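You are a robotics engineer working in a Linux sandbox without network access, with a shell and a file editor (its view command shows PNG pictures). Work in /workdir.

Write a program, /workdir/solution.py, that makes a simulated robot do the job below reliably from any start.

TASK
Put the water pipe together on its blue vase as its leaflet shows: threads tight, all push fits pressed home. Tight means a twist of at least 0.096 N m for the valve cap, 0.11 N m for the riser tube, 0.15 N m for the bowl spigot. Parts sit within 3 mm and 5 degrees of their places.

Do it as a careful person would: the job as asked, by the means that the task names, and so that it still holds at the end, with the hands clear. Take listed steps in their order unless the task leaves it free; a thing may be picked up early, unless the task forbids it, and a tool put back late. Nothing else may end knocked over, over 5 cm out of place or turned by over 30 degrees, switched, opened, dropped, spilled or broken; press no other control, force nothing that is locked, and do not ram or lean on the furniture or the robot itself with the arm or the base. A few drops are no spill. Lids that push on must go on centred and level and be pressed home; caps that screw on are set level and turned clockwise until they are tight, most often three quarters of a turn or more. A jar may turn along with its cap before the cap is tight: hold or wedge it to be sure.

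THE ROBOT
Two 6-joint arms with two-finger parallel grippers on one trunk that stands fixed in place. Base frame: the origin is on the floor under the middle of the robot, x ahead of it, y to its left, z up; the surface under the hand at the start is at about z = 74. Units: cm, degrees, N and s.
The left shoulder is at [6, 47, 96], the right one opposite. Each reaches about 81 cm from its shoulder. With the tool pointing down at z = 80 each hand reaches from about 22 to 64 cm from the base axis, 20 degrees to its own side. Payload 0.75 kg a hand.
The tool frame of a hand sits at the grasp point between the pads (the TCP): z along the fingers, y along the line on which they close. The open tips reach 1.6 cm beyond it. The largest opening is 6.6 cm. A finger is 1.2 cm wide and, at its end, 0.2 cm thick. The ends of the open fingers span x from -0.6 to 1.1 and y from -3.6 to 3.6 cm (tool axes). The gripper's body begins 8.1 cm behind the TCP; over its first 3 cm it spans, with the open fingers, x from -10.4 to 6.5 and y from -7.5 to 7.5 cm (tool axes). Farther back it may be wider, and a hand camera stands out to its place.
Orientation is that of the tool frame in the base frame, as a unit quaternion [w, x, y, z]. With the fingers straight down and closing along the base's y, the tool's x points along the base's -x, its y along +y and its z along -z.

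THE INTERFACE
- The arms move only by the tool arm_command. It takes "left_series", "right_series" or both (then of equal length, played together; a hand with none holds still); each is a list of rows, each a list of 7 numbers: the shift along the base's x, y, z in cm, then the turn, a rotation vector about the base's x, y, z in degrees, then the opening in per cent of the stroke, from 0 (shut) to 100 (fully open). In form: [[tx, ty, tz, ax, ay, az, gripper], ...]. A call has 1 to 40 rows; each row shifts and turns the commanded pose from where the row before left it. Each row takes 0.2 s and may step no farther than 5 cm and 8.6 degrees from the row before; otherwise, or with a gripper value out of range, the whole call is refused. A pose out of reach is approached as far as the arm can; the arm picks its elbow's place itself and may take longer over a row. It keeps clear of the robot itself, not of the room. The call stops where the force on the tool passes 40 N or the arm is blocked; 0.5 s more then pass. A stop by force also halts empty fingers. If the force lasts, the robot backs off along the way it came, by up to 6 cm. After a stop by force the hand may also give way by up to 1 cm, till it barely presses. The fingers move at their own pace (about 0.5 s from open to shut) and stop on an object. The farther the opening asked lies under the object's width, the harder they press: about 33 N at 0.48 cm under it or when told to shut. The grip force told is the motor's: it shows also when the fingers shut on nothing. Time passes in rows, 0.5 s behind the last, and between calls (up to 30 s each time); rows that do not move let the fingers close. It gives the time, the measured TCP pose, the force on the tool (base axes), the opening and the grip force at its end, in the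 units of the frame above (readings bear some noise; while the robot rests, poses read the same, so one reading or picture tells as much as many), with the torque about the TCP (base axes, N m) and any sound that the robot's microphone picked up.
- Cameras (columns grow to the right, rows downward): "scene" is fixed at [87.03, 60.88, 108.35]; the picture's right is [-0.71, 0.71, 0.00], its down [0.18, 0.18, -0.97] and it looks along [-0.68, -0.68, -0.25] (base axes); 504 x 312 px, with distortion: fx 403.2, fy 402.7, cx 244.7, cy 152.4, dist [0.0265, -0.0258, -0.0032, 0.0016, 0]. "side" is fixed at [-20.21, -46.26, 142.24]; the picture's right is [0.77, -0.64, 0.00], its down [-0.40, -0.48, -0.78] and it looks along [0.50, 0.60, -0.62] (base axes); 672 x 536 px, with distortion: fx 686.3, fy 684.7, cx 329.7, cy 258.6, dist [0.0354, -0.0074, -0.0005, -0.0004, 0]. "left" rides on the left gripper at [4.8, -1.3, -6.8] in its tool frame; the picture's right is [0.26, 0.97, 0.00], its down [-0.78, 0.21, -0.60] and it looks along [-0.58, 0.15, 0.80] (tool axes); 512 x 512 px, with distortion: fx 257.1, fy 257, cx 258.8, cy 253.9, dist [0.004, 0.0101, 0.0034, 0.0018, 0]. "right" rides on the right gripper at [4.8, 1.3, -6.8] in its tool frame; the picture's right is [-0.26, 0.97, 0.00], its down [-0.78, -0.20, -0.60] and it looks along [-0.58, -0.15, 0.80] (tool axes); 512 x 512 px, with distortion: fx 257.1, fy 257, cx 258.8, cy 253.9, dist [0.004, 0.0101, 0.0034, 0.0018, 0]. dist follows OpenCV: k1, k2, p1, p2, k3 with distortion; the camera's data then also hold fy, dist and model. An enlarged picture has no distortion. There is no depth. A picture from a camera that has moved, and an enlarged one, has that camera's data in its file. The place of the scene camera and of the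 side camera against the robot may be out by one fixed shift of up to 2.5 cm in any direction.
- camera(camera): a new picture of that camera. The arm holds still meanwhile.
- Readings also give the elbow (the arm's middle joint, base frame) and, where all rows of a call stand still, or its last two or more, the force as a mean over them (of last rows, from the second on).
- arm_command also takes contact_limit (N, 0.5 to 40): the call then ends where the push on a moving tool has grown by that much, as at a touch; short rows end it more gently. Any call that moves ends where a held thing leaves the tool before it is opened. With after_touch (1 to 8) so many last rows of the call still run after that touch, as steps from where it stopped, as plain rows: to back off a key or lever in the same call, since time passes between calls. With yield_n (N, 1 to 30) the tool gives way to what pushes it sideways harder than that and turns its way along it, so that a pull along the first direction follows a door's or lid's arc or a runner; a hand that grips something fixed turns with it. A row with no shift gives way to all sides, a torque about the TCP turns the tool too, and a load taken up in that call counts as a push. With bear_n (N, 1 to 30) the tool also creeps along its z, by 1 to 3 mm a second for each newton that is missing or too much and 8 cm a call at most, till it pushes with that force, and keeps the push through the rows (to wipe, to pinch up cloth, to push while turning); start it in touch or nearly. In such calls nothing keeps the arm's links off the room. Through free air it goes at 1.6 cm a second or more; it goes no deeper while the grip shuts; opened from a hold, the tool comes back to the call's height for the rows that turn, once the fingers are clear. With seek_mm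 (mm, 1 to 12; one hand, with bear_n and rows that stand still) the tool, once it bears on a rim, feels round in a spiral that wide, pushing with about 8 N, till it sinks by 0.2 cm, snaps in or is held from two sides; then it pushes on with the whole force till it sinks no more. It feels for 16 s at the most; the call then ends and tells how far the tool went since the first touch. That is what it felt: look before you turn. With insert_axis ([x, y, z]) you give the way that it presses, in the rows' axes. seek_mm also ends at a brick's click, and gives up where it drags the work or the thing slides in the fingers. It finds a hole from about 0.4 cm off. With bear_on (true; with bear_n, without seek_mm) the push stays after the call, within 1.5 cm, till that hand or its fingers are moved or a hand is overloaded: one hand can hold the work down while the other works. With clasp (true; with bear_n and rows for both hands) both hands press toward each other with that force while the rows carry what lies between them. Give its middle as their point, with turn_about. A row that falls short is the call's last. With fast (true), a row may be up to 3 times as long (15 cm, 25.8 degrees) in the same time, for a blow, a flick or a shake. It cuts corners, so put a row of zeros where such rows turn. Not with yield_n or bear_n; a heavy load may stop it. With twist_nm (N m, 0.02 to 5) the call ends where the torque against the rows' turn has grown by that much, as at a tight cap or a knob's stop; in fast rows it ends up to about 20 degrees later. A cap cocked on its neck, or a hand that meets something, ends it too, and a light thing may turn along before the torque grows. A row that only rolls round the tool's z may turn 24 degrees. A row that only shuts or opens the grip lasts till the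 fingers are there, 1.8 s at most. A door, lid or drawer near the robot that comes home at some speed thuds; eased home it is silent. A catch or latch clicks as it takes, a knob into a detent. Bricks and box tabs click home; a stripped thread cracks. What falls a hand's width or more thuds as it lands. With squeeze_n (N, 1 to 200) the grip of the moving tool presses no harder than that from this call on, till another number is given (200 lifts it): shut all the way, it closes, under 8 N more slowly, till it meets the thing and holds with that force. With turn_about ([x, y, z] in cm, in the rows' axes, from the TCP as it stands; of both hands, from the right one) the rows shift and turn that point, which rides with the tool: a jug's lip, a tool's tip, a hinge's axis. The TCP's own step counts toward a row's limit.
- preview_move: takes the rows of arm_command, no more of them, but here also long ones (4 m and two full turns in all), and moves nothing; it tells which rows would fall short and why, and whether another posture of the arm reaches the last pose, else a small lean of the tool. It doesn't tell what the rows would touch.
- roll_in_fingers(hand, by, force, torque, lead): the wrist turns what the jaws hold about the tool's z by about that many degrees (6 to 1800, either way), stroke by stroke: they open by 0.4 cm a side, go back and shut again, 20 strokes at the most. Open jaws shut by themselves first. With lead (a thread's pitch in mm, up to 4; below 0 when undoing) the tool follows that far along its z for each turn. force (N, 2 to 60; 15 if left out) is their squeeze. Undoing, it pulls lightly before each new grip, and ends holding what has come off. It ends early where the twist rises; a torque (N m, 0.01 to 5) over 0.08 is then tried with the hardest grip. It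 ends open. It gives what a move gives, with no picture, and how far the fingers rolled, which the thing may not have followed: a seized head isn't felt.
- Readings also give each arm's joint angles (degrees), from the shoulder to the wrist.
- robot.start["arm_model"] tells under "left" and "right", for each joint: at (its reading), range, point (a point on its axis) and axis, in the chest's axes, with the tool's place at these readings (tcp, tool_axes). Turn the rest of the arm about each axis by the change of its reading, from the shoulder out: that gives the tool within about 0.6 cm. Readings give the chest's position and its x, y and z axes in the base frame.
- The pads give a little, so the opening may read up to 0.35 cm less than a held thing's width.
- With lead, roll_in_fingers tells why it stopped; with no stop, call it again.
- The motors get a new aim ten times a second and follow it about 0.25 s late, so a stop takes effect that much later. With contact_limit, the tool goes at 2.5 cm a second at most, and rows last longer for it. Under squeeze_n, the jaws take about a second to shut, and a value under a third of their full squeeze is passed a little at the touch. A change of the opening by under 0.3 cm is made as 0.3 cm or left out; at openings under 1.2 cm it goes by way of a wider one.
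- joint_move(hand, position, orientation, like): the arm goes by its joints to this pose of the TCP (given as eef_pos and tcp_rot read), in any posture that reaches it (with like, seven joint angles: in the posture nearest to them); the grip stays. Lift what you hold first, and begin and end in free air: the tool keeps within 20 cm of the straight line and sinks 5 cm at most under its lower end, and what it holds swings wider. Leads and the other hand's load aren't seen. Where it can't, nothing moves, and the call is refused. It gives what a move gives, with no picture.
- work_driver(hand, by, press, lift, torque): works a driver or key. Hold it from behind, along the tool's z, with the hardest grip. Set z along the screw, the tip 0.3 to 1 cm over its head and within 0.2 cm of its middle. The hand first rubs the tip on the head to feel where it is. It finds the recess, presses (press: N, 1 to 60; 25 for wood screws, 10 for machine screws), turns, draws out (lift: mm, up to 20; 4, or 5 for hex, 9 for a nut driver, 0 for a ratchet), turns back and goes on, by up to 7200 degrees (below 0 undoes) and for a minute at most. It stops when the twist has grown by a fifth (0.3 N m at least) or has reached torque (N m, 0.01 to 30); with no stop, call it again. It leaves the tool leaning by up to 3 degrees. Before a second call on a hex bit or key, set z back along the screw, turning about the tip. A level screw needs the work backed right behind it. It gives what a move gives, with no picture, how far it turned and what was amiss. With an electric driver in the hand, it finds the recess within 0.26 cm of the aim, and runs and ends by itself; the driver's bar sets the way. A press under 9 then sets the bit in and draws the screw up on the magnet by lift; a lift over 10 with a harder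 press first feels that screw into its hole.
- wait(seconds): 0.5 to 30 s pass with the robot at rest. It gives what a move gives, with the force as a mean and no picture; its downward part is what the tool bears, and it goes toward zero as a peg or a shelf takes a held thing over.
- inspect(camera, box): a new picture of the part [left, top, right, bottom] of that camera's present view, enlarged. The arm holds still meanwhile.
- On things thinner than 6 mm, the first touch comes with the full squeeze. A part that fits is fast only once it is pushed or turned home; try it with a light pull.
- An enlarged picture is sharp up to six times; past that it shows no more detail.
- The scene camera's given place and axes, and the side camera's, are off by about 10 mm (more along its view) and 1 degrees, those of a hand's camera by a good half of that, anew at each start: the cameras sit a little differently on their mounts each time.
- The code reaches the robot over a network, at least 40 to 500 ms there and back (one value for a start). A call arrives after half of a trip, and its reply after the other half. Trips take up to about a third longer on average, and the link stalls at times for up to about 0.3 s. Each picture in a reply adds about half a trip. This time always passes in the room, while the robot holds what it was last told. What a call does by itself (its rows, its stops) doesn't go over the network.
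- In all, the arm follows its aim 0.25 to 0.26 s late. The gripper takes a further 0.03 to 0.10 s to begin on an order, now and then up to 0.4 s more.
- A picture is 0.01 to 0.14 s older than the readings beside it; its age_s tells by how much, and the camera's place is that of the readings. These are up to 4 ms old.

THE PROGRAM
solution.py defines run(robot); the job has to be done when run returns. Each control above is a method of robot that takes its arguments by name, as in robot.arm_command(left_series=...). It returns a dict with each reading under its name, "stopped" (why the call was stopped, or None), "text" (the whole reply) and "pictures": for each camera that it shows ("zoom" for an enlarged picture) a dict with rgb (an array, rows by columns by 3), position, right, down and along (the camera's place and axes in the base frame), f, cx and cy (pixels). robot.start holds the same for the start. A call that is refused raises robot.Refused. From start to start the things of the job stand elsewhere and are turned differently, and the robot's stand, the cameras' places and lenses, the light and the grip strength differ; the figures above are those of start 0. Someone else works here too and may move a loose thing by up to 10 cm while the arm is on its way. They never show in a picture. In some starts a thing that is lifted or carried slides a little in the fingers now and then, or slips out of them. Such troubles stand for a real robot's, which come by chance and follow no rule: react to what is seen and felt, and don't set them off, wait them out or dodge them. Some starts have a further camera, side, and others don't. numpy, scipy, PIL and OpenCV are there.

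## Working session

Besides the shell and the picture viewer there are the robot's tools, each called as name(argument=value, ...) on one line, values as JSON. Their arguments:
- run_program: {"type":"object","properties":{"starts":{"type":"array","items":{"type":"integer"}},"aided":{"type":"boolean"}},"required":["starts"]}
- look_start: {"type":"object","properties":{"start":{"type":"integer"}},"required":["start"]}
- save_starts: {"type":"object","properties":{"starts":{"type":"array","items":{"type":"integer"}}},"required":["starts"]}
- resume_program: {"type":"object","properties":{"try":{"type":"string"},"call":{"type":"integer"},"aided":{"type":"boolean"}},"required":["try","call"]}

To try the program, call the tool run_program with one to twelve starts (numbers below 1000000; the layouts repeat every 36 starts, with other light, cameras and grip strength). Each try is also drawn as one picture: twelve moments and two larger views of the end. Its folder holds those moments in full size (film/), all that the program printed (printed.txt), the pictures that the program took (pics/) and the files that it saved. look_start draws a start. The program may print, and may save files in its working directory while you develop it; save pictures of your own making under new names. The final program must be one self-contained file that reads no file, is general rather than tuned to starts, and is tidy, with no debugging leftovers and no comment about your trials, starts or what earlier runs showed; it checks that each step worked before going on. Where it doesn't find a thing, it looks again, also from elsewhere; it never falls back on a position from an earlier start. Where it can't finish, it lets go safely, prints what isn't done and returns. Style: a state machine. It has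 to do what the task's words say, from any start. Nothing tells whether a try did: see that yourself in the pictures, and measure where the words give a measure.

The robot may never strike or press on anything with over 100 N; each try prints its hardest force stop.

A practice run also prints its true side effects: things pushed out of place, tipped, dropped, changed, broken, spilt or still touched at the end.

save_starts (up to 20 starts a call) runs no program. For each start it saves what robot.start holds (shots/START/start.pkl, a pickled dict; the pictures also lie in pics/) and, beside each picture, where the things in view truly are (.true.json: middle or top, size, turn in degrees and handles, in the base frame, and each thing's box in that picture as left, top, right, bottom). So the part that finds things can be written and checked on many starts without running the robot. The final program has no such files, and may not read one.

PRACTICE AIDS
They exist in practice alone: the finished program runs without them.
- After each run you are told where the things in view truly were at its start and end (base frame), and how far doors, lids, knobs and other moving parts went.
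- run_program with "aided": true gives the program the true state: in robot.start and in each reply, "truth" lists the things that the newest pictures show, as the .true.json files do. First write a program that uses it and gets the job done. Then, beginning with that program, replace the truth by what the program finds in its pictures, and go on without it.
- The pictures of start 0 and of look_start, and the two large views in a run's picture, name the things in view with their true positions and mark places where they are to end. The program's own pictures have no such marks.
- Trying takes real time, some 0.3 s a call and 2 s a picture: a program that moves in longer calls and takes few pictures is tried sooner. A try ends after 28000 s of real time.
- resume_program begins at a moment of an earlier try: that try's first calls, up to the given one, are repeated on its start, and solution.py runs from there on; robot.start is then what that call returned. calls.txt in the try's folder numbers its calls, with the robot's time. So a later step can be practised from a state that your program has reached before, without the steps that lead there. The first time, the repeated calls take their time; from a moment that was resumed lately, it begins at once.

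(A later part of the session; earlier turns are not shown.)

run_program(starts=[45,47,49,51,52,54,58,59,61,6,13], aided=true)

```text
start 45: the program ran to its end; ended at 3110 s after 1560 calls; force stops 0; side effects: none; picture: runs/041_start45/film.png
truly, at the start (base frame, cm): water pipe vase middle [47.2, -15.7, 79.2], turned -178.0 degrees; valve ball middle [48.5, 5.5, 76.8], turned -90.0 degrees; brass collar middle [36.5, -19.2, 75.3], turned 46.0 degrees; green stem bead middle [59.5, -21.2, 75.5], turned -118.0 degrees; coal dish middle [55.0, -36.5, 74.8], turned 102.0 degrees; coal lid middle [59.7, -7.1, 75.6], turned -114.0 degrees; large white seal middle [40.4, -1.8, 75.2], turned 35.0 degrees; water pipe hub middle [54.3, -2.3, 76.6], turned 156.0 degrees; valve cap middle [40.7, 10.0, 75.0], turned 137.0 degrees; small black seal middle [30.0, -4.2, 74.9], turned 150.0 degrees; hose spigot middle [51.4, -25.9, 74.9], turned 24.0 degrees; riser tube middle [37.9, 16.8, 75.0], turned 90.0 degrees; bowl spigot middle [58.9, 19.7, 75.4], turned -176.0 degrees; orange bowl seal middle [42.7, -26.0, 75.0], turned -101.0 degrees; clay pipe head middle [42.5, -36.0, 76.6], turned -15.0 degrees; dome stud middle [33.1, 31.6, 76.8], turned -90.0 degrees
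truly, at the end (base frame, cm): water pipe vase middle [51.9, -15.0, 78.7], turned 58.0 degrees; valve ball middle [59.7, -23.0, 77.2], turned -41.0 degrees; brass collar middle [63.1, -20.1, 78.4], turned 102.0 degrees; green stem bead middle [65.7, -21.0, 79.1], turned -109.0 degrees; coal dish middle [67.7, -21.8, 79.7], turned 63.0 degrees; coal lid middle [33.9, 5.1, 75.6], turned -90.0 degrees; large white seal middle [57.3, -17.8, 77.1], turned -108.0 degrees; water pipe hub middle [56.3, -17.3, 76.8], turned 71.0 degrees; valve cap middle [60.1, -23.2, 77.3], turned 53.0 degrees; small black seal middle [63.0, -15.6, 78.8], turned -134.0 degrees; hose spigot middle [64.5, -16.2, 79.2], turned -177.0 degrees; riser tube middle [64.3, -20.5, 78.8], turned -84.0 degrees; bowl spigot middle [68.6, -22.1, 79.8], turned 73.0 degrees; orange bowl seal middle [45.3, -27.8, 75.4], turned 129.0 degrees; clay pipe head middle [42.5, -36.0, 76.6], turned -15.0 degrees; dome stud middle [33.1, 39.2, 76.8], turned -90.0 degrees

start 47: the program ran to its end; ended at 2672 s after 1309 calls; force stops 2, the hardest at 41 N; side effects: none; picture: runs/041_start47/film.png
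truly, at the start (base frame, cm): water pipe vase middle [50.4, -4.0, 79.2], turned 147.0 degrees; valve ball middle [43.5, 15.5, 76.8], turned -90.0 degrees; brass collar middle [56.3, -32.8, 75.3], turned -123.0 degrees; green stem bead middle [26.7, -22.0, 75.5], turned 90.0 degrees; coal dish middle [49.8, -21.3, 74.8], turned 97.0 degrees; coal lid middle [36.4, -18.3, 75.6], turned -76.0 degrees; large white seal middle [30.9, -7.3, 75.2], turned 118.0 degrees; water pipe hub middle [46.3, 23.3, 76.6], turned 139.0 degrees; valve cap middle [57.3, 10.2, 75.0], turned -91.0 degrees; small black seal middle [33.6, 21.0, 74.9], turned -109.0 degrees; hose spigot middle [31.9, 13.1, 74.9], turned -29.0 degrees; riser tube middle [57.9, 25.1, 75.0], turned 57.0 degrees; bowl spigot middle [61.4, -19.8, 75.4], turned -85.0 degrees; orange bowl seal middle [26.7, -16.2, 75.0], turned -102.0 degrees; clay pipe head middle [36.8, -29.2, 76.6], turned -126.0 degrees; oak cap rail middle [45.5, 34.9, 75.3], turned 0.0 degrees
truly, at the end (base frame, cm): water pipe vase middle [35.9, -8.8, 79.2], turned -109.0 degrees; valve ball middle [38.1, -12.3, 88.2], turned -153.0 degrees; brass collar middle [36.0, -8.8, 90.5], turned -117.0 degrees; green stem bead middle [36.0, -8.8, 93.3], turned 103.0 degrees; coal dish middle [36.0, -8.9, 95.6], turned 53.0 degrees; coal lid middle [35.9, -8.8, 103.4], turned 161.0 degrees; large white seal middle [35.9, -8.8, 84.2], turned -148.0 degrees; water pipe hub middle [35.9, -8.8, 83.0], turned 122.0 degrees; valve cap middle [38.1, -12.3, 88.6], turned 166.0 degrees; small black seal middle [33.7, -5.4, 88.9], turned -177.0 degrees; hose spigot middle [33.7, -5.4, 90.6], turned 123.0 degrees; riser tube middle [35.9, -8.8, 91.8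], turned 67.0 degrees; bowl spigot middle [35.9, -8.8, 96.5], turned -68.0 degrees; orange bowl seal middle [35.9, -8.8, 97.4], turned -88.0 degrees; clay pipe head middle [35.9, -8.8, 99.8], turned -68.0 degrees; dome stud middle [28.1, 41.6, 76.8], turned -90.0 degrees

start 49: the program ran to its end; ended at 2389 s after 1305 calls; force stops 0; side effects: none; picture: runs/041_start49/film.png
truly, at the start (base frame, cm): water pipe vase middle [50.4, -7.2, 79.2], turned -63.0 degrees; valve ball middle [38.5, 5.5, 76.8], turned -90.0 degrees; brass collar middle [25.0, -30.9, 75.3], turned 133.0 degrees; green stem bead middle [41.0, -29.9, 75.5], turned 95.0 degrees; coal dish middle [51.3, -27.4, 74.8], turned 4.0 degrees; coal lid middle [22.7, -39.1, 75.6], turned -117.0 degrees; large white seal middle [32.2, 0.6, 75.2], turned -174.0 degrees; water pipe hub middle [46.4, 11.5, 76.6], turned -125.0 degrees; valve cap middle [25.5, -1.5, 75.0], turned 97.0 degrees; small black seal middle [41.6, 18.5, 74.9], turned 124.0 degrees; hose spigot middle [42.6, -39.7, 74.9], turned 104.0 degrees; riser tube middle [32.8, -19.2, 75.0], turned 31.0 degrees; bowl spigot middle [33.2, -9.6, 75.4], turned 172.0 degrees; orange bowl seal middle [21.8, -18.4, 75.0], turned -122.0 degrees; clay pipe head middle [32.5, -37.3, 76.6], turned -102.0 degrees; oak cap rail middle [40.5, 24.9, 75.3], turned 0.0 degrees
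truly, at the end (base frame, cm): water pipe vase middle [40.7, -13.1, 79.2], turned -4.0 degrees; valve ball middle [42.6, -16.7, 88.2], turned -150.0 degrees; brass collar middle [40.7, -13.1, 90.5], turned 29.0 degrees; green stem bead middle [40.7, -13.1, 93.3], turned 153.0 degrees; coal dish middle [40.8, -13.1, 95.6], turned -42.0 degrees; coal lid middle [40.8, -13.1, 103.4], turned 141.0 degrees; large white seal middle [40.7, -13.1, 84.2], turned -118.0 degrees; water pipe hub middle [40.7, -13.1, 83.0], turned 118.0 degrees; valve cap middle [42.7, -16.7, 88.6], turned 19.0 degrees; small black seal middle [38.8, -9.5, 88.9], turned 25.0 degrees; hose spigot middle [38.8, -9.5, 90.6], turned -143.0 degrees; riser tube middle [40.7, -13.1, 91.8], turned 171.0 degrees; bowl spigot middle [40.7, -13.1, 96.5], turned -161.0 degrees; orange bowl seal middle [40.7, -13.1, 97.4], turned 115.0 degrees; clay pipe head middle [40.7, -13.1, 99.8], turned -136.0 degrees; dome stud middle [27.9, 43.0, 76.8], turned -90.0 degrees

start 51: the program ran to its end; ended at 1696 s after 677 calls; force stops 0; side effects: none; picture: runs/041_start51/film.png
truly, at the start (base frame, cm): water pipe vase middle [55.0, -1.6, 79.2], turned 77.0 degrees; valve ball middle [43.5, 15.5, 76.8], turned -90.0 degrees; brass collar middle [35.0, -8.9, 75.3], turned 122.0 degrees; green stem bead middle [42.0, -6.4, 75.5], turned -142.0 degrees; coal dish middle [55.5, -23.1, 74.8], turned -68.0 degrees; coal lid middle [39.7, -17.2, 75.6], turned -125.0 degrees; large white seal middle [38.8, 1.6, 75.2], turned 180.0 degrees; water pipe hub middle [58.2, 13.1, 76.6], turned -1.0 degrees; valve cap middle [24.9, 6.3, 75.0], turned 102.0 degrees; small black seal middle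 [28.7, -4.4, 74.9], turned -111.0 degrees; hose spigot middle [38.2, 11.9, 74.9], turned -13.0 degrees; riser tube middle [32.1, 25.0, 75.0], turned -110.0 degrees; bowl spigot middle [28.3, 16.5, 75.4], turned -153.0 degrees; orange bowl seal middle [29.4, -17.2, 75.0], turned 110.0 degrees; clay pipe head middle [42.0, -27.6, 76.6], turned 154.0 degrees; oak cap rail middle [45.5, 34.9, 75.3], turned 0.0 degrees
truly, at the end (base frame, cm): water pipe vase middle [41.0, -16.5, 79.2], turned 63.0 degrees; valve ball middle [43.0, -20.1, 88.2], turned -5.0 degrees; brass collar middle [35.0, -8.9, 75.3], turned 122.0 degrees; green stem bead middle [42.0, -6.4, 75.5], turned -142.0 degrees; coal dish middle [55.5, -23.1, 74.8], turned -68.0 degrees; coal lid middle [31.0, 9.2, 75.6], turned -63.0 degrees; large white seal middle [41.0, -16.5, 84.2], turned 134.0 degrees; water pipe hub middle [41.0, -16.5, 83.0], turned 119.0 degrees; valve cap middle [43.0, -20.1, 88.6], turned 87.0 degrees; small black seal middle [39.0, -12.9, 88.9], turned -83.0 degrees; hose spigot middle [39.0, -12.9, 90.6], turned 118.0 degrees; riser tube middle [32.1, 25.0, 75.0], turned -110.0 degrees; bowl spigot middle [28.3, 16.5, 75.4], turned -153.0 degrees; orange bowl seal middle [29.4, -17.2, 75.0], turned 110.0 degrees; clay pipe head middle [42.0, -27.6, 76.6], turned 154.0 degrees; dome stud middle [28.1, 41.6, 76.8], turned -90.0 degrees

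start 52: the program ran to its end; ended at 2087 s after 911 calls; force stops 0; side effects: none; picture: runs/041_start52/film.png
truly, at the start (base frame, cm): water pipe vase middle [49.1, -1.2, 79.2], turned -89.0 degrees; valve ball middle [43.5, 15.5, 76.8], turned -90.0 degrees; brass collar middle [61.0, 6.4, 75.3], turned -56.0 degrees; green stem bead middle [43.3, -19.8, 75.5], turned 85.0 degrees; coal dish middle [53.2, -15.6, 74.8], turned -92.0 degrees; coal lid middle [34.3, -8.3, 75.6], turned 9.0 degrees; large white seal middle [37.1, 1.4, 75.2], turned -68.0 degrees; water pipe hub middle [59.2, 21.6, 76.6], turned -177.0 degrees; valve cap middle [33.7, 23.2, 75.0], turned -15.0 degrees; small black seal middle [37.8, 16.6, 74.9], turned -151.0 degrees; hose spigot middle [34.1, -15.8, 74.9], turned 44.0 degrees; riser tube middle [44.9, 30.3, 75.0], turned 88.0 degrees; bowl spigot middle [34.0, 10.3, 75.4], turned -115.0 degrees; orange bowl seal middle [26.8, -9.2, 75.0], turned 66.0 degrees; clay pipe head middle [27.3, -25.9, 76.6], turned -84.0 degrees; oak cap rail middle [45.5, 34.9, 75.3], turned 0.0 degrees
truly, at the end (base frame, cm): water pipe vase middle [38.4, -11.5, 79.2], turned -54.0 degrees; valve ball middle [40.8, -14.8, 88.2], turned 140.0 degrees; brass collar middle [68.9, 2.6, 75.3], turned -58.0 degrees; green stem bead middle [43.3, -19.8, 75.5], turned 85.0 degrees; coal dish middle [53.2, -15.6, 74.8], turned -92.0 degrees; coal lid middle [26.8, -17.9, 75.6], turned -172.0 degrees; large white seal middle [38.4, -11.5, 84.2], turned 10.0 degrees; water pipe hub middle [38.4, -11.5, 83.0], turned 124.0 degrees; valve cap middle [40.7, -14.9, 88.6], turned -55.0 degrees; small black seal middle [36.1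, -8.1, 88.9], turned 146.0 degrees; hose spigot middle [36.1, -8.1, 90.6], turned -152.0 degrees; riser tube middle [38.4, -11.5, 91.8], turned 60.0 degrees; bowl spigot middle [34.0, 10.3, 75.4], turned -115.0 degrees; orange bowl seal middle [26.8, -9.2, 75.0], turned 66.0 degrees; clay pipe head middle [27.3, -25.9, 76.6], turned -84.0 degrees; dome stud middle [28.1, 41.6, 76.8], turned -90.0 degrees

start 54: the program ran to its end; ended at 1198 s after 592 calls; force stops 0; side effects: none; picture: runs/041_start54/film.png
truly, at the start (base frame, cm): water pipe vase middle [51.2, -6.3, 79.2], turned 80.0 degrees; valve ball middle [43.5, 15.5, 76.8], turned -90.0 degrees; brass collar middle [30.1, 16.9, 75.3], turned 146.0 degrees; green stem bead middle [39.1, 1.3, 75.5], turned -40.0 degrees; coal dish middle [56.3, -21.9, 74.8], turned -11.0 degrees; coal lid middle [38.4, -14.0, 75.6], turned -54.0 degrees; large white seal middle [40.4, -22.6, 75.2], turned 168.0 degrees; water pipe hub middle [51.5, 26.5, 76.6], turned 68.0 degrees; valve cap middle [61.7, -8.5, 75.0], turned 132.0 degrees; small black seal middle [40.6, 27.5, 74.9], turned -112.0 degrees; hose spigot middle [50.3, 5.9, 74.9], turned -82.0 degrees; riser tube middle [25.6, 4.1, 75.0], turned -87.0 degrees; bowl spigot middle [38.6, -6.4, 75.4], turned -120.0 degrees; orange bowl seal middle [30.0, -25.5, 75.0], turned 31.0 degrees; clay pipe head middle [28.9, -8.6, 76.6], turned 154.0 degrees; oak cap rail middle [45.5, 34.9, 75.3], turned 0.0 degrees
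truly, at the end (base frame, cm): water pipe vase middle [31.5, 11.9, 79.2], turned -5.0 degrees; valve ball middle [33.5, 15.5, 88.2], turned -91.0 degrees; brass collar middle [30.5, -17.3, 75.3], turned -128.0 degrees; green stem bead middle [39.1, 1.3, 75.5], turned -40.0 degrees; coal dish middle [56.3, -21.9, 74.8], turned -11.0 degrees; coal lid middle [38.4, -14.0, 75.6], turned -54.0 degrees; large white seal middle [31.5, 11.9, 84.2], turned 104.0 degrees; water pipe hub middle [31.5, 11.9, 83.0], turned -119.0 degrees; valve cap middle [33.5, 15.5, 88.6], turned 153.0 degrees; small black seal middle [29.5, 8.3, 88.9], turned -145.0 degrees; hose spigot middle [29.5, 8.3, 90.6], turned 91.0 degrees; riser tube middle [31.5, 11.9, 92.2], turned 138.0 degrees; bowl spigot middle [38.6, -6.4, 75.4], turned -120.0 degrees; orange bowl seal middle [30.0, -25.5, 75.0], turned 31.0 degrees; clay pipe head middle [28.9, -8.6, 76.6], turned 154.0 degrees; dome stud middle [28.1, 41.6, 76.8], turned -90.0 degrees

start 58: the program ran to its end; ended at 2397 s after 1249 calls; force stops 0; side effects: none; picture: runs/041_start58/film.png
truly, at the start (base frame, cm): water pipe vase middle [50.4, 7.3, 79.2], turned -97.0 degrees; valve ball middle [43.5, 25.5, 76.8], turned -90.0 degrees; brass collar middle [33.5, 24.2, 75.3], turned -143.0 degrees; green stem bead middle [35.9, 10.0, 75.5], turned 53.0 degrees; coal dish middle [58.5, -14.0, 74.8], turned 163.0 degrees; coal lid middle [40.3, -6.8, 75.6], turned -9.0 degrees; large white seal middle [30.5, -7.8, 75.2], turned 90.0 degrees; water pipe hub middle [33.4, 36.1, 76.6], turned -108.0 degrees; valve cap middle [63.2, 15.1, 75.0], turned -137.0 degrees; small black seal middle [55.4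, 31.9, 74.9], turned 21.0 degrees; hose spigot middle [29.7, -16.4, 74.9], turned 117.0 degrees; riser tube middle [34.5, 17.4, 75.0], turned -140.0 degrees; bowl spigot middle [25.5, -1.8, 75.4], turned 96.0 degrees; orange bowl seal middle [35.0, 2.2, 75.0], turned -36.0 degrees; clay pipe head middle [41.4, -15.4, 76.6], turned 32.0 degrees; oak cap rail middle [45.5, 44.9, 75.3], turned 0.0 degrees
truly, at the end (base frame, cm): water pipe vase middle [40.3, -13.7, 79.2], turned 167.0 degrees; valve ball middle [42.8, -17.0, 88.2], turned -71.0 degrees; brass collar middle [40.3, -13.7, 90.5], turned -147.0 degrees; green stem bead middle [40.3, -13.7, 93.3], turned 48.0 degrees; coal dish middle [40.4, -13.7, 95.6], turned 164.0 degrees; coal lid middle [40.3, -13.8, 103.4], turned -87.0 degrees; large white seal middle [40.3, -13.8, 84.1], turned 30.0 degrees; water pipe hub middle [40.3, -13.8, 83.0], turned 128.0 degrees; valve cap middle [42.8, -17.0, 88.6], turned 149.0 degrees; small black seal middle [37.8, -10.5, 88.9], turned 49.0 degrees; hose spigot middle [37.8, -10.5, 90.6], turned -121.0 degrees; riser tube middle [40.3, -13.8, 91.8], turned 81.0 degrees; bowl spigot middle [40.3, -13.8, 96.5], turned -17.0 degrees; orange bowl seal middle [40.3, -13.8, 97.4], turned -76.0 degrees; clay pipe head middle [40.3, -13.8, 99.8], turned 20.0 degrees; dome stud middle [28.1, 51.6, 76.8], turned -90.0 degrees

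start 59: the program ran to its end; ended at 3007 s after 1425 calls; force stops 0; side effects: none; picture: runs/041_start59/film.png
truly, at the start (base frame, cm): water pipe vase middle [45.3, -2.9, 79.2], turned 4.0 degrees; valve ball middle [43.5, 15.5, 76.8], turned -90.0 degrees; brass collar middle [43.7, -26.8, 75.3], turned -127.0 degrees; green stem bead middle [35.0, -6.6, 75.5], turned -6.0 degrees; coal dish middle [53.8, -17.9, 74.8], turned 91.0 degrees; coal lid middle [36.6, -15.6, 75.6], turned -113.0 degrees; large white seal middle [57.7, -4.1, 75.2], turned 44.0 degrees; water pipe hub middle [55.6, 22.8, 76.6], turned -154.0 degrees; valve cap middle [31.6, 18.0, 75.0], turned 116.0 degrees; small black seal middle [33.9, 9.4, 74.9], turned -4.0 degrees; hose spigot middle [27.5, -11.7, 74.9], turned -110.0 degrees; riser tube middle [59.3, 8.1, 75.0], turned 68.0 degrees; bowl spigot middle [29.3, 7.4, 75.4], turned 120.0 degrees; orange bowl seal middle [25.3, -20.9, 75.0], turned 57.0 degrees; clay pipe head middle [33.1, -24.8, 76.6], turned -126.0 degrees; oak cap rail middle [45.5, 34.9, 75.3], turned 0.0 degrees
truly, at the end (base frame, cm): water pipe vase middle [39.4, -15.0, 79.2], turned 43.0 degrees; valve ball middle [41.5, -18.5, 88.2], turned -45.0 degrees; brass collar middle [39.5, -15.0, 90.5], turned -93.0 degrees; green stem bead middle [39.4, -15.0, 93.3], turned 31.0 degrees; coal dish middle [39.4, -14.9, 95.6], turned 67.0 degrees; coal lid middle [39.5, -15.0, 103.4], turned -54.0 degrees; large white seal middle [39.4, -15.0, 84.2], turned 114.0 degrees; water pipe hub middle [39.4, -15.0, 83.0], turned 120.0 degrees; valve cap middle [41.5, -18.5, 88.6], turned 134.0 degrees; small black seal middle [37.4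, -11.4, 88.9], turned -22.0 degrees; hose spigot middle [37.4, -11.4, 90.6], turned -152.0 degrees; riser tube middle [39.4, -15.0, 91.8], turned 158.0 degrees; bowl spigot middle [39.4, -15.0, 96.5], turned 116.0 degrees; orange bowl seal middle [39.4, -15.0, 97.4], turned -164.0 degrees; clay pipe head middle [39.4, -15.0, 99.8], turned -123.0 degrees; dome stud middle [28.1, 41.6, 76.8], turned -90.0 degrees

start 61: the program ran to its end; ended at 2812 s after 1385 calls; force stops 0; side effects: none; picture: runs/041_start61/film.png
truly, at the start (base frame, cm): water pipe vase middle [54.6, -4.1, 79.2], turned -121.0 degrees; valve ball middle [43.5, 15.5, 76.8], turned -90.0 degrees; brass collar middle [36.6, 5.3, 75.3], turned 94.0 degrees; green stem bead middle [38.7, -6.6, 75.5], turned -151.0 degrees; coal dish middle [55.4, -25.0, 74.8], turned -52.0 degrees; coal lid middle [36.9, -29.0, 75.6], turned -175.0 degrees; large white seal middle [35.7, -18.0, 75.2], turned -114.0 degrees; water pipe hub middle [55.2, 24.1, 76.6], turned 58.0 degrees; valve cap middle [35.6, 27.5, 75.0], turned -14.0 degrees; small black seal middle [25.6, -13.4, 74.9], turned -111.0 degrees; hose spigot middle [42.6, 0.1, 74.9], turned 78.0 degrees; riser tube middle [38.3, 20.4, 75.0], turned 111.0 degrees; bowl spigot middle [47.2, 27.7, 75.4], turned 137.0 degrees; orange bowl seal middle [26.5, -19.1, 75.0], turned -179.0 degrees; clay pipe head middle [27.1, -33.2, 76.6], turned 43.0 degrees; oak cap rail middle [45.5, 34.9, 75.3], turned 0.0 degrees
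truly, at the end (base frame, cm): water pipe vase middle [43.6, -13.7, 79.2], turned 131.0 degrees; valve ball middle [45.8, -17.2, 88.2], turned -134.0 degrees; brass collar middle [43.6, -13.7, 90.5], turned 94.0 degrees; green stem bead middle [43.6, -13.7, 93.3], turned -26.0 degrees; coal dish middle [43.6, -13.8, 95.6], turned -159.0 degrees; coal lid middle [43.4, -13.9, 103.4], turned 156.0 degrees; large white seal middle [43.6, -13.7, 84.2], turned 151.0 degrees; water pipe hub middle [43.6, -13.7, 83.0], turned 122.0 degrees; valve cap middle [45.7, -17.2, 88.6], turned -7.0 degrees; small black seal middle [41.4, -10.2, 88.9], turned -47.0 degrees; hose spigot middle [41.4, -10.2, 90.6], turned 79.0 degrees; riser tube middle [43.6, -13.7, 91.8], turned 37.0 degrees; bowl spigot middle [43.6, -13.7, 96.5], turned 53.0 degrees; orange bowl seal middle [43.6, -13.7, 97.4], turned 82.0 degrees; clay pipe head middle [43.5, -13.8, 99.9], turned 126.0 degrees; dome stud middle [28.1, 45.4, 76.8], turned -90.0 degrees

start 6: the program ran to its end; ended at 1904 s after 918 calls; force stops 0; side effects: none; picture: runs/041_start6/film.png
truly, at the start (base frame, cm): water pipe vase middle [40.8, -13.7, 79.2], turned -88.0 degrees; valve ball middle [38.5, 5.5, 76.8], turned -90.0 degrees; brass collar middle [57.4, -13.8, 75.3], turned 17.0 degrees; green stem bead middle [35.8, -40.1, 75.5], turned -179.0 degrees; coal dish middle [53.2, -31.2, 74.8], turned 87.0 degrees; coal lid middle [39.1, -26.6, 75.6], turned -111.0 degrees; large white seal middle [48.1, -2.7, 75.2], turned 95.0 degrees; water pipe hub middle [50.0, 9.4, 76.6], turned 72.0 degrees; valve cap middle [55.7, -4.0, 75.0], turned -15.0 degrees; small black seal middle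 [53.1, 19.0, 74.9], turned -11.0 degrees; hose spigot middle [24.7, -38.2, 74.9], turned -95.0 degrees; riser tube middle [22.6, -17.3, 75.0], turned 115.0 degrees; bowl spigot middle [27.5, 15.9, 75.4], turned -9.0 degrees; orange bowl seal middle [42.4, -35.4, 75.0], turned -72.0 degrees; clay pipe head middle [26.9, -29.3, 76.6], turned -14.0 degrees; oak cap rail middle [40.5, 24.9, 75.3], turned 0.0 degrees
truly, at the end (base frame, cm): water pipe vase middle [40.5, -14.8, 79.2], turned -46.0 degrees; valve ball middle [43.0, -18.1, 88.2], turned -85.0 degrees; brass collar middle [57.4, -13.8, 75.3], turned 17.0 degrees; green stem bead middle [35.8, -40.1, 75.5], turned -179.0 degrees; coal dish middle [53.2, -31.2, 74.8], turned 87.0 degrees; coal lid middle [39.1, -26.6, 75.6], turned -111.0 degrees; large white seal middle [40.5, -14.8, 84.2], turned 128.0 degrees; water pipe hub middle [40.5, -14.8, 83.0], turned 127.0 degrees; valve cap middle [43.0, -18.1, 88.6], turned -41.0 degrees; small black seal middle [38.1, -11.6, 88.9], turned -75.0 degrees; hose spigot middle [38.1, -11.6, 90.6], turned -114.0 degrees; riser tube middle [40.5, -14.8, 91.8], turned -139.0 degrees; bowl spigot middle [27.5, 15.9, 75.4], turned -9.0 degrees; orange bowl seal middle [42.4, -35.4, 75.0], turned -72.0 degrees; clay pipe head middle [26.9, -29.3, 76.6], turned -14.0 degrees; dome stud middle [27.9, 39.2, 76.8], turned -90.0 degrees

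start 13: the program ran to its end; ended at 1998 s after 1037 calls; force stops 0; side effects: none; picture: runs/041_start13/film.png
truly, at the start (base frame, cm): water pipe vase middle [50.4, -7.2, 79.2], turned -63.0 degrees; valve ball middle [38.5, 5.5, 76.8], turned -90.0 degrees; brass collar middle [25.0, -30.9, 75.3], turned 133.0 degrees; green stem bead middle [41.0, -29.9, 75.5], turned 95.0 degrees; coal dish middle [51.3, -27.4, 74.8], turned 4.0 degrees; coal lid middle [22.7, -39.1, 75.6], turned -117.0 degrees; large white seal middle [32.2, 0.6, 75.2], turned -174.0 degrees; water pipe hub middle [46.4, 11.5, 76.6], turned -125.0 degrees; valve cap middle [25.5, -1.5, 75.0], turned 97.0 degrees; small black seal middle [41.6, 18.5, 74.9], turned 124.0 degrees; hose spigot middle [42.6, -39.7, 74.9], turned 104.0 degrees; riser tube middle [32.8, -19.2, 75.0], turned 31.0 degrees; bowl spigot middle [33.2, -9.6, 75.4], turned 172.0 degrees; orange bowl seal middle [21.8, -18.4, 75.0], turned -122.0 degrees; clay pipe head middle [32.5, -37.3, 76.6], turned -102.0 degrees; oak cap rail middle [40.5, 24.9, 75.3], turned 0.0 degrees
truly, at the end (base frame, cm): water pipe vase middle [40.9, -14.7, 79.2], turned -21.0 degrees; valve ball middle [43.2, -18.1, 88.2], turned 90.0 degrees; brass collar middle [25.0, -30.9, 75.3], turned 133.0 degrees; green stem bead middle [41.0, -29.9, 75.5], turned 95.0 degrees; coal dish middle [51.3, -27.4, 74.8], turned 4.0 degrees; coal lid middle [22.7, -39.1, 75.6], turned -117.0 degrees; large white seal middle [40.9, -14.7, 84.2], turned -110.0 degrees; water pipe hub middle [40.9, -14.7, 83.0], turned 125.0 degrees; valve cap middle [43.2, -18.1, 88.6], turned 2.0 degrees; small black seal middle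 [38.5, -11.3, 88.9], turned 39.0 degrees; hose spigot middle [38.5, -11.3, 90.6], turned -130.0 degrees; riser tube middle [40.9, -14.7, 91.8], turned 18.0 degrees; bowl spigot middle [33.2, -9.6, 75.4], turned 172.0 degrees; orange bowl seal middle [21.8, -18.4, 75.0], turned -122.0 degrees; clay pipe head middle [32.5, -37.3, 76.6], turned -102.0 degrees; dome stud middle [27.9, 43.0, 76.8], turned -90.0 degrees
```

```bash
cd /workdir/dev; ./ov 041 | head -150; grep EXP ../runs/041_start*/log.txt | cut -c1-220
```

```text
== 13: 846 STATE choose collar 1614s cpu 364 271M
171 In 'take': the vase was not seen where it should be.
541 valve cap 0.23 N m.
838 riser 0.25 N m.
1037 Not done: collar, bead, dish, bowl spigot, orange seal, head, lid
== 45: 1558 STATE finish orange seal 3099s cpu 554 282M
112 In 'take': the vase is not where it was.
362 In 'take': the valve cap slipped out of the right hand.
515 valve cap 0.33 N m.
827 riser 0.24 N m.
1105 bowl spigot 0.26 N m.
1129 In 'fit': the pipe was not seen where it should be.
1186 In 'choose': the vase was not found.
1238 In 'choose': the vase was not found.
1289 In 'choose': the vase was not found.
1340 In 'choose': the vase was not found.
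1392 In 'choose': the vase was not found.
1447 In 'choose': the vase was not found.
1499 In 'choose': the vase was not found.
1554 In 'choose': the vase was not found.
1560 Not done: orange seal, head, lid
== 47: 1292 STATE finish  2617s cpu 459 299M
142 In 'take': the white seal was not seen where it should be.
517 valve cap 0.30 N m.
636 In 'fit': the riser did not go in.
831 riser 0.23 N m.
1120 bowl spigot 0.34 N m.
1309 The water pipe is put together.
== 49: 1287 STATE finish  2341s cpu 433 308M
529 valve cap 0.28 N m.
820 riser 0.30 N m.
1121 bowl spigot 0.33 N m.
1305 The water pipe is put together.
== 51: 675 STATE finish riser 1684s cpu 409 279M
532 valve cap 0.20 N m.
616 In 'tug': the fingers closed to 0.0 cm at the riser.
622 In 'tug': the riser is not where it was.
632 In 'take': the fingers closed to 0.0 cm at the riser.
643 In 'take': the fingers closed to 0.0 cm at the riser.
654 In 'take': the fingers closed to 0.0 cm at the riser.
660 In 'take': the riser is not where it was.
673 In 'take': the fingers closed to 0.0 cm at the riser.
677 Not done: riser, collar, bead, dish, bowl spigot, orange seal, head, lid
== 52: 909 STATE finish collar 2071s cpu 298 281M
102 In 'take': the lid was not seen where it should be.
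207 In 'take': the left hand met something on its way.
525 valve cap 0.19 N m.
627 In 'fit': the left hand met something on its way.
845 riser 0.26 N m.
860 In 'tug': the fingers closed to 0.0 cm at the collar.
866 In 'take': the collar was not seen where it should be.
901 In 'tug': the fingers closed to 0.0 cm at the collar.
907 In 'tug': the collar was not seen where it should be.
911 Not done: collar, bead, dish, bowl spigot, orange seal, head, lid
== 54: 590 STATE finish riser 1178s cpu 289 281M
463 valve cap 0.19 N m.
566 In 'steady': the hands have no room to turn the riser and to hold the hub.
569 In 'steady': the hands have no room to turn the riser and to hold the hub.
572 In 'steady': the hands have no room to turn the riser and to hold the hub.
575 In 'steady': the hands have no room to turn the riser and to hold the hub.
578 In 'steady': the hands have no room to turn the riser and to hold the hub.
581 In 'steady': the hands have no room to turn the riser and to hold the hub.
584 In 'steady': the hands have no room to turn the riser and to hold the hub.
587 In 'steady': the hands have no room to turn the riser and to hold the hub.
590 In 'steady': the hands have no room to turn the riser and to hold the hub.
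592 Not done: riser, collar, bead, dish, bowl spigot, orange seal, head, lid
== 58: 1233 STATE finish  2353s cpu 372 307M
484 valve cap 0.18 N m.
788 riser 0.19 N m.
1071 bowl spigot 0.34 N m.
1249 The water pipe is put together.
== 59: 1408 STATE finish  2954s cpu 576 279M
612 valve cap 0.30 N m.
918 riser 0.22 N m.
972 In 'fit': the bead slipped out of the right hand.
1234 bowl spigot 0.31 N m.
1425 The water pipe is put together.
== 6: 733 STATE choose collar 1493s cpu 266 280M
447 valve cap 0.33 N m.
728 riser 0.38 N m.
918 Not done: collar, bead, dish, bowl spigot, orange seal, head, lid
== 61: 1368 STATE finish  2762s cpu 478 285M
499 valve cap 0.16 N m.
552 In 'press': the hose spigot was not seen where it should be.
683 In 'fit': the left hand met something on its way.
938 riser 0.44 N m.
1229 bowl spigot 0.39 N m.
1385 The water pipe is put together.
../runs/041_start13/log.txt:861 EXP pressed hose spigot {'snap': 6, 'pop': 3} vase 79.2 white 84.3 hub 83.1 hose  90.7
../runs/041_start13/log.txt:877 EXP pressed riser {'snap': 6, 'pop': 3} vase 79.2 white 84.1 hub 83.0 hose  90.6
../runs/041_start13/log.txt:885 EXP before after riser press {'snap': 7, 'pop': 3} vase 79.2 white 84.2 hub 83.0 hose  90.6
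../runs/041_start13/log.txt:887 EXP   PULL after riser press -14.8 {'snap': 7, 'pop': 3} vase 79.5 white 84.4 hub 83.2 hose  90.8
../runs/041_start13/log.txt:891 EXP   after {'snap': 7, 'pop': 3} vase 79.2 white 84.2 hub 83.0 hose  90.6
../runs/041_start13/log.txt:906 EXP pressed hose spigot {'snap': 7, 'pop': 4} vase 79.2 white 84.3 hub 83.1 hose  90.7
../runs/041_start13/log.txt:925 EXP pressed hub {'snap': 8, 'pop': 4} vase 79.2 white 84.2 hub 83.0 hose  90.6
../runs/041_start13/log.txt:936 EXP before after hub press {'snap': 8, 'pop': 4} vase 79.2 white 84.2 hub 83.0 hose  90.6
../runs/041_start13/log.txt:938 EXP   PULL after hub press -9.2 {'snap': 8, 'pop': 4} vase 79.4 white 84.3 hub 83.2 hose  90.7
../runs/041_start13/log.txt:942 EXP   after {'snap': 8, 'pop': 4} vase 79.2 white 84.2 hub 83.0 hose  90.6
../runs/041_start13/log.txt:955 EXP pressed hose spigot {'snap': 8, 'pop': 5} vase 79.2 white 84.3 hub 83.1 hose  90.7
../runs/041_start13/log.txt:970 EXP pressed riser {'snap': 8, 'pop': 5} vase 79.2 white 84.1 hub 83.0 hose  90.6
../runs/041_start13/log.txt:987 EXP pressed hub {'snap': 9, 'pop': 5} vase 79.2 white 84.2 hub 83.0 hose  90.6
../runs/041_start13/log.txt:995 EXP before after both {'snap': 9, 'pop': 5} vase 79.2 white 84.2 hub 83.0 hose  90.6
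../runs/041_start13/log.txt:997 EXP   PULL after both -14.7 {'snap': 9, 'pop': 5} vase 79.4 white 84.4 hub 83.2 hose  90.7
../runs/041_start13/log.txt:1001 EXP   after {'snap': 9, 'pop': 5} vase 79.2 white 84.2 hub 83.0 hose  90.6
../runs/041_start13/log.txt:1016 EXP pressed hose spigot {'snap': 9, 'pop': 6} vase 79.2 white 84.3 hub 83.1 hose  90.7
../runs/041_start13/log.txt:1035 EXP pressed hub {'snap': 10, 'pop': 6} vase 79.2 white 84.2 hub 83.0 hose  90.6
../runs/041_start47/log.txt:1301 EXP before end {'snap': 10, 'pop': 4} vase 79.2 white 84.2 hub 83.0 hose  90.6
../runs/041_start47/log.txt:1303 EXP   PULL end -14.2 {'snap': 10, 'pop': 4} vase 79.3 white 84.2 hub 83.0 hose  90.6
../runs/041_start47/log.txt:1307 EXP   after {'snap': 10, 'pop': 4} vase 79.2 white 84.2 hub 83.0 hose  90.6
../runs/041_start49/log.txt:1296 EXP before end {'snap': 9, 'pop': 3} vase 79.2 white 84.2 hub 83.0 hose  90.6
../runs/041_start49/log.txt:1298 EXP   PULL end -12.4 {'snap': 9, 'pop': 3} vase 79.2 white 84.2 hub 83.0 hose  90.6
../runs/041_start49/log.txt:1302 EXP   after {'snap': 9, 'pop': 3} vase 79.2 white 84.2 hub 83.0 hose  90.6
../runs/041_start58/log.txt:1241 EXP before end {'snap': 8, 'pop': 2} vase 79.2 white 84.1 hub 83.0 hose  90.6
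../runs/041_start58/log.txt:1243 EXP   PULL end -12.1 {'snap': 8, 'pop': 2} vase 79.2 white 84.2 hub 83.0 hose  90.6
../runs/041_start58/log.txt:1247 EXP   after {'snap': 8, 'pop': 2} vase 79.2 white 84.1 hub 83.0 hose  90.6
../runs/041_start59/log.txt:1417 EXP before end {'snap': 10, 'pop': 4} vase 79.2 white 84.2 hub 83.0 hose  90.6
../runs/041_start59/log.txt:1419 EXP   PULL end -13.6 {'snap': 10, 'pop': 4} vase 79.2 white 84.2 hub 83.0 hose  90.6
../runs/041_start59/log.txt:1423 EXP   after {'snap': 10, 'pop': 4} vase 79.2 white 84.2 hub 83.0 hose  90.6
../runs/041_start6/log.txt:747 EXP pressed hose spigot {'snap': 6, 'pop': 3} vase 79.2 white 84.3 hub 83.1 hose  90.7
../runs/041_start6/log.txt:766 EXP pressed riser {'snap': 6, 'pop': 3} vase 79.2 white 84.1 hub 83.0 hose  90.6
../runs/041_start6/log.txt:774 EXP before after riser press {'snap': 6, 'pop': 3} vase 79.2 white 84.1 hub 83.0 hose  90.6
../runs/041_start6/log.txt:776 EXP   PULL after riser press -10.6 {'snap': 6, 'pop': 3} vase 79.2 white 85.2 hub 84.0 hose  91.6
../runs/041_start6/log.txt:780 EXP   after {'snap': 6, 'pop': 3} vase 79.2 white 84.3 hub 83.1 hose  90.7
../runs/041_start6/log.txt:793 EXP pressed hose spigot {'snap': 6, 'pop': 3} vase 79.2 white 84.3 hub 83.1 hose  90.7
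../runs/041_start6/log.txt:808 EXP pressed hub {'snap': 7, 'pop': 3} vase 79.2 white 84.2 hub 83.0 hose  90.6
../runs/041_start6/log.txt:816 EXP before after hub press {'snap': 7, 'pop': 3} vase 79.2 white 84.2 hub 83.0 hose  90.6
../runs/041_start6/log.txt:818 EXP   PULL after hub press -13.9 {'snap': 7, 'pop': 3} vase 79.5 white 84.4 hub 83.2 hose  90.8
../runs/041_start6/log.txt:822 EXP   after {'snap': 7, 'pop': 3} vase 79.2 white 84.2 hub 83.0 hose  90.6
../runs/041_start6/log.txt:838 EXP pressed hose spigot {'snap': 7, 'pop': 4} vase 79.2 white 84.3 hub 83.1 hose  90.7
../runs/041_start6/log.txt:853 EXP pressed riser {'snap': 7, 'pop': 4} vase 79.2 white 84.1 hub 83.0 hose  90.6
../runs/041_start6/log.txt:869 EXP pressed hub {'snap': 8, 'pop': 4} vase 79.2 white 84.2 hub 83.0 hose  90.6
../runs/041_start6/log.txt:878 EXP before after both {'snap': 8, 'pop': 4} vase 79.2 white 84.2 hub 83.0 hose  90.6
../runs/041_start6/log.txt:880 EXP   PULL after both -13.9 {'snap': 8, 'pop': 4} vase 79.4 white 84.3 hub 83.1 hose  90.7
../runs/041_start6/log.txt:884 EXP   after {'snap': 8, 'pop': 4} vase 79.2 white 84.2 hub 83.0 hose  90.6
../runs/041_start6/log.txt:900 EXP pressed hose spigot {'snap': 8, 'pop': 5} vase 79.2 white 84.3 hub 83.1 hose  90.7
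../runs/041_start6/log.txt:916 EXP pressed hub {'snap': 9, 'pop': 5} vase 79.2 white 84.2 hub 83.0 hose  90.6
../runs/041_start61/log.txt:1377 EXP before end {'snap': 8, 'pop': 2} vase 79.2 white 84.2 hub 83.0 hose  90.6
../runs/041_start61/log.txt:1379 EXP   PULL end -12.7 {'snap': 8, 'pop': 2} vase 79.3 white 84.2 hub 83.0 hose  90.6
../runs/041_start61/log.txt:1383 EXP   after {'snap': 8, 'pop': 2} vase 79.2 white 84.2 hub 83.0 hose  90.6
```

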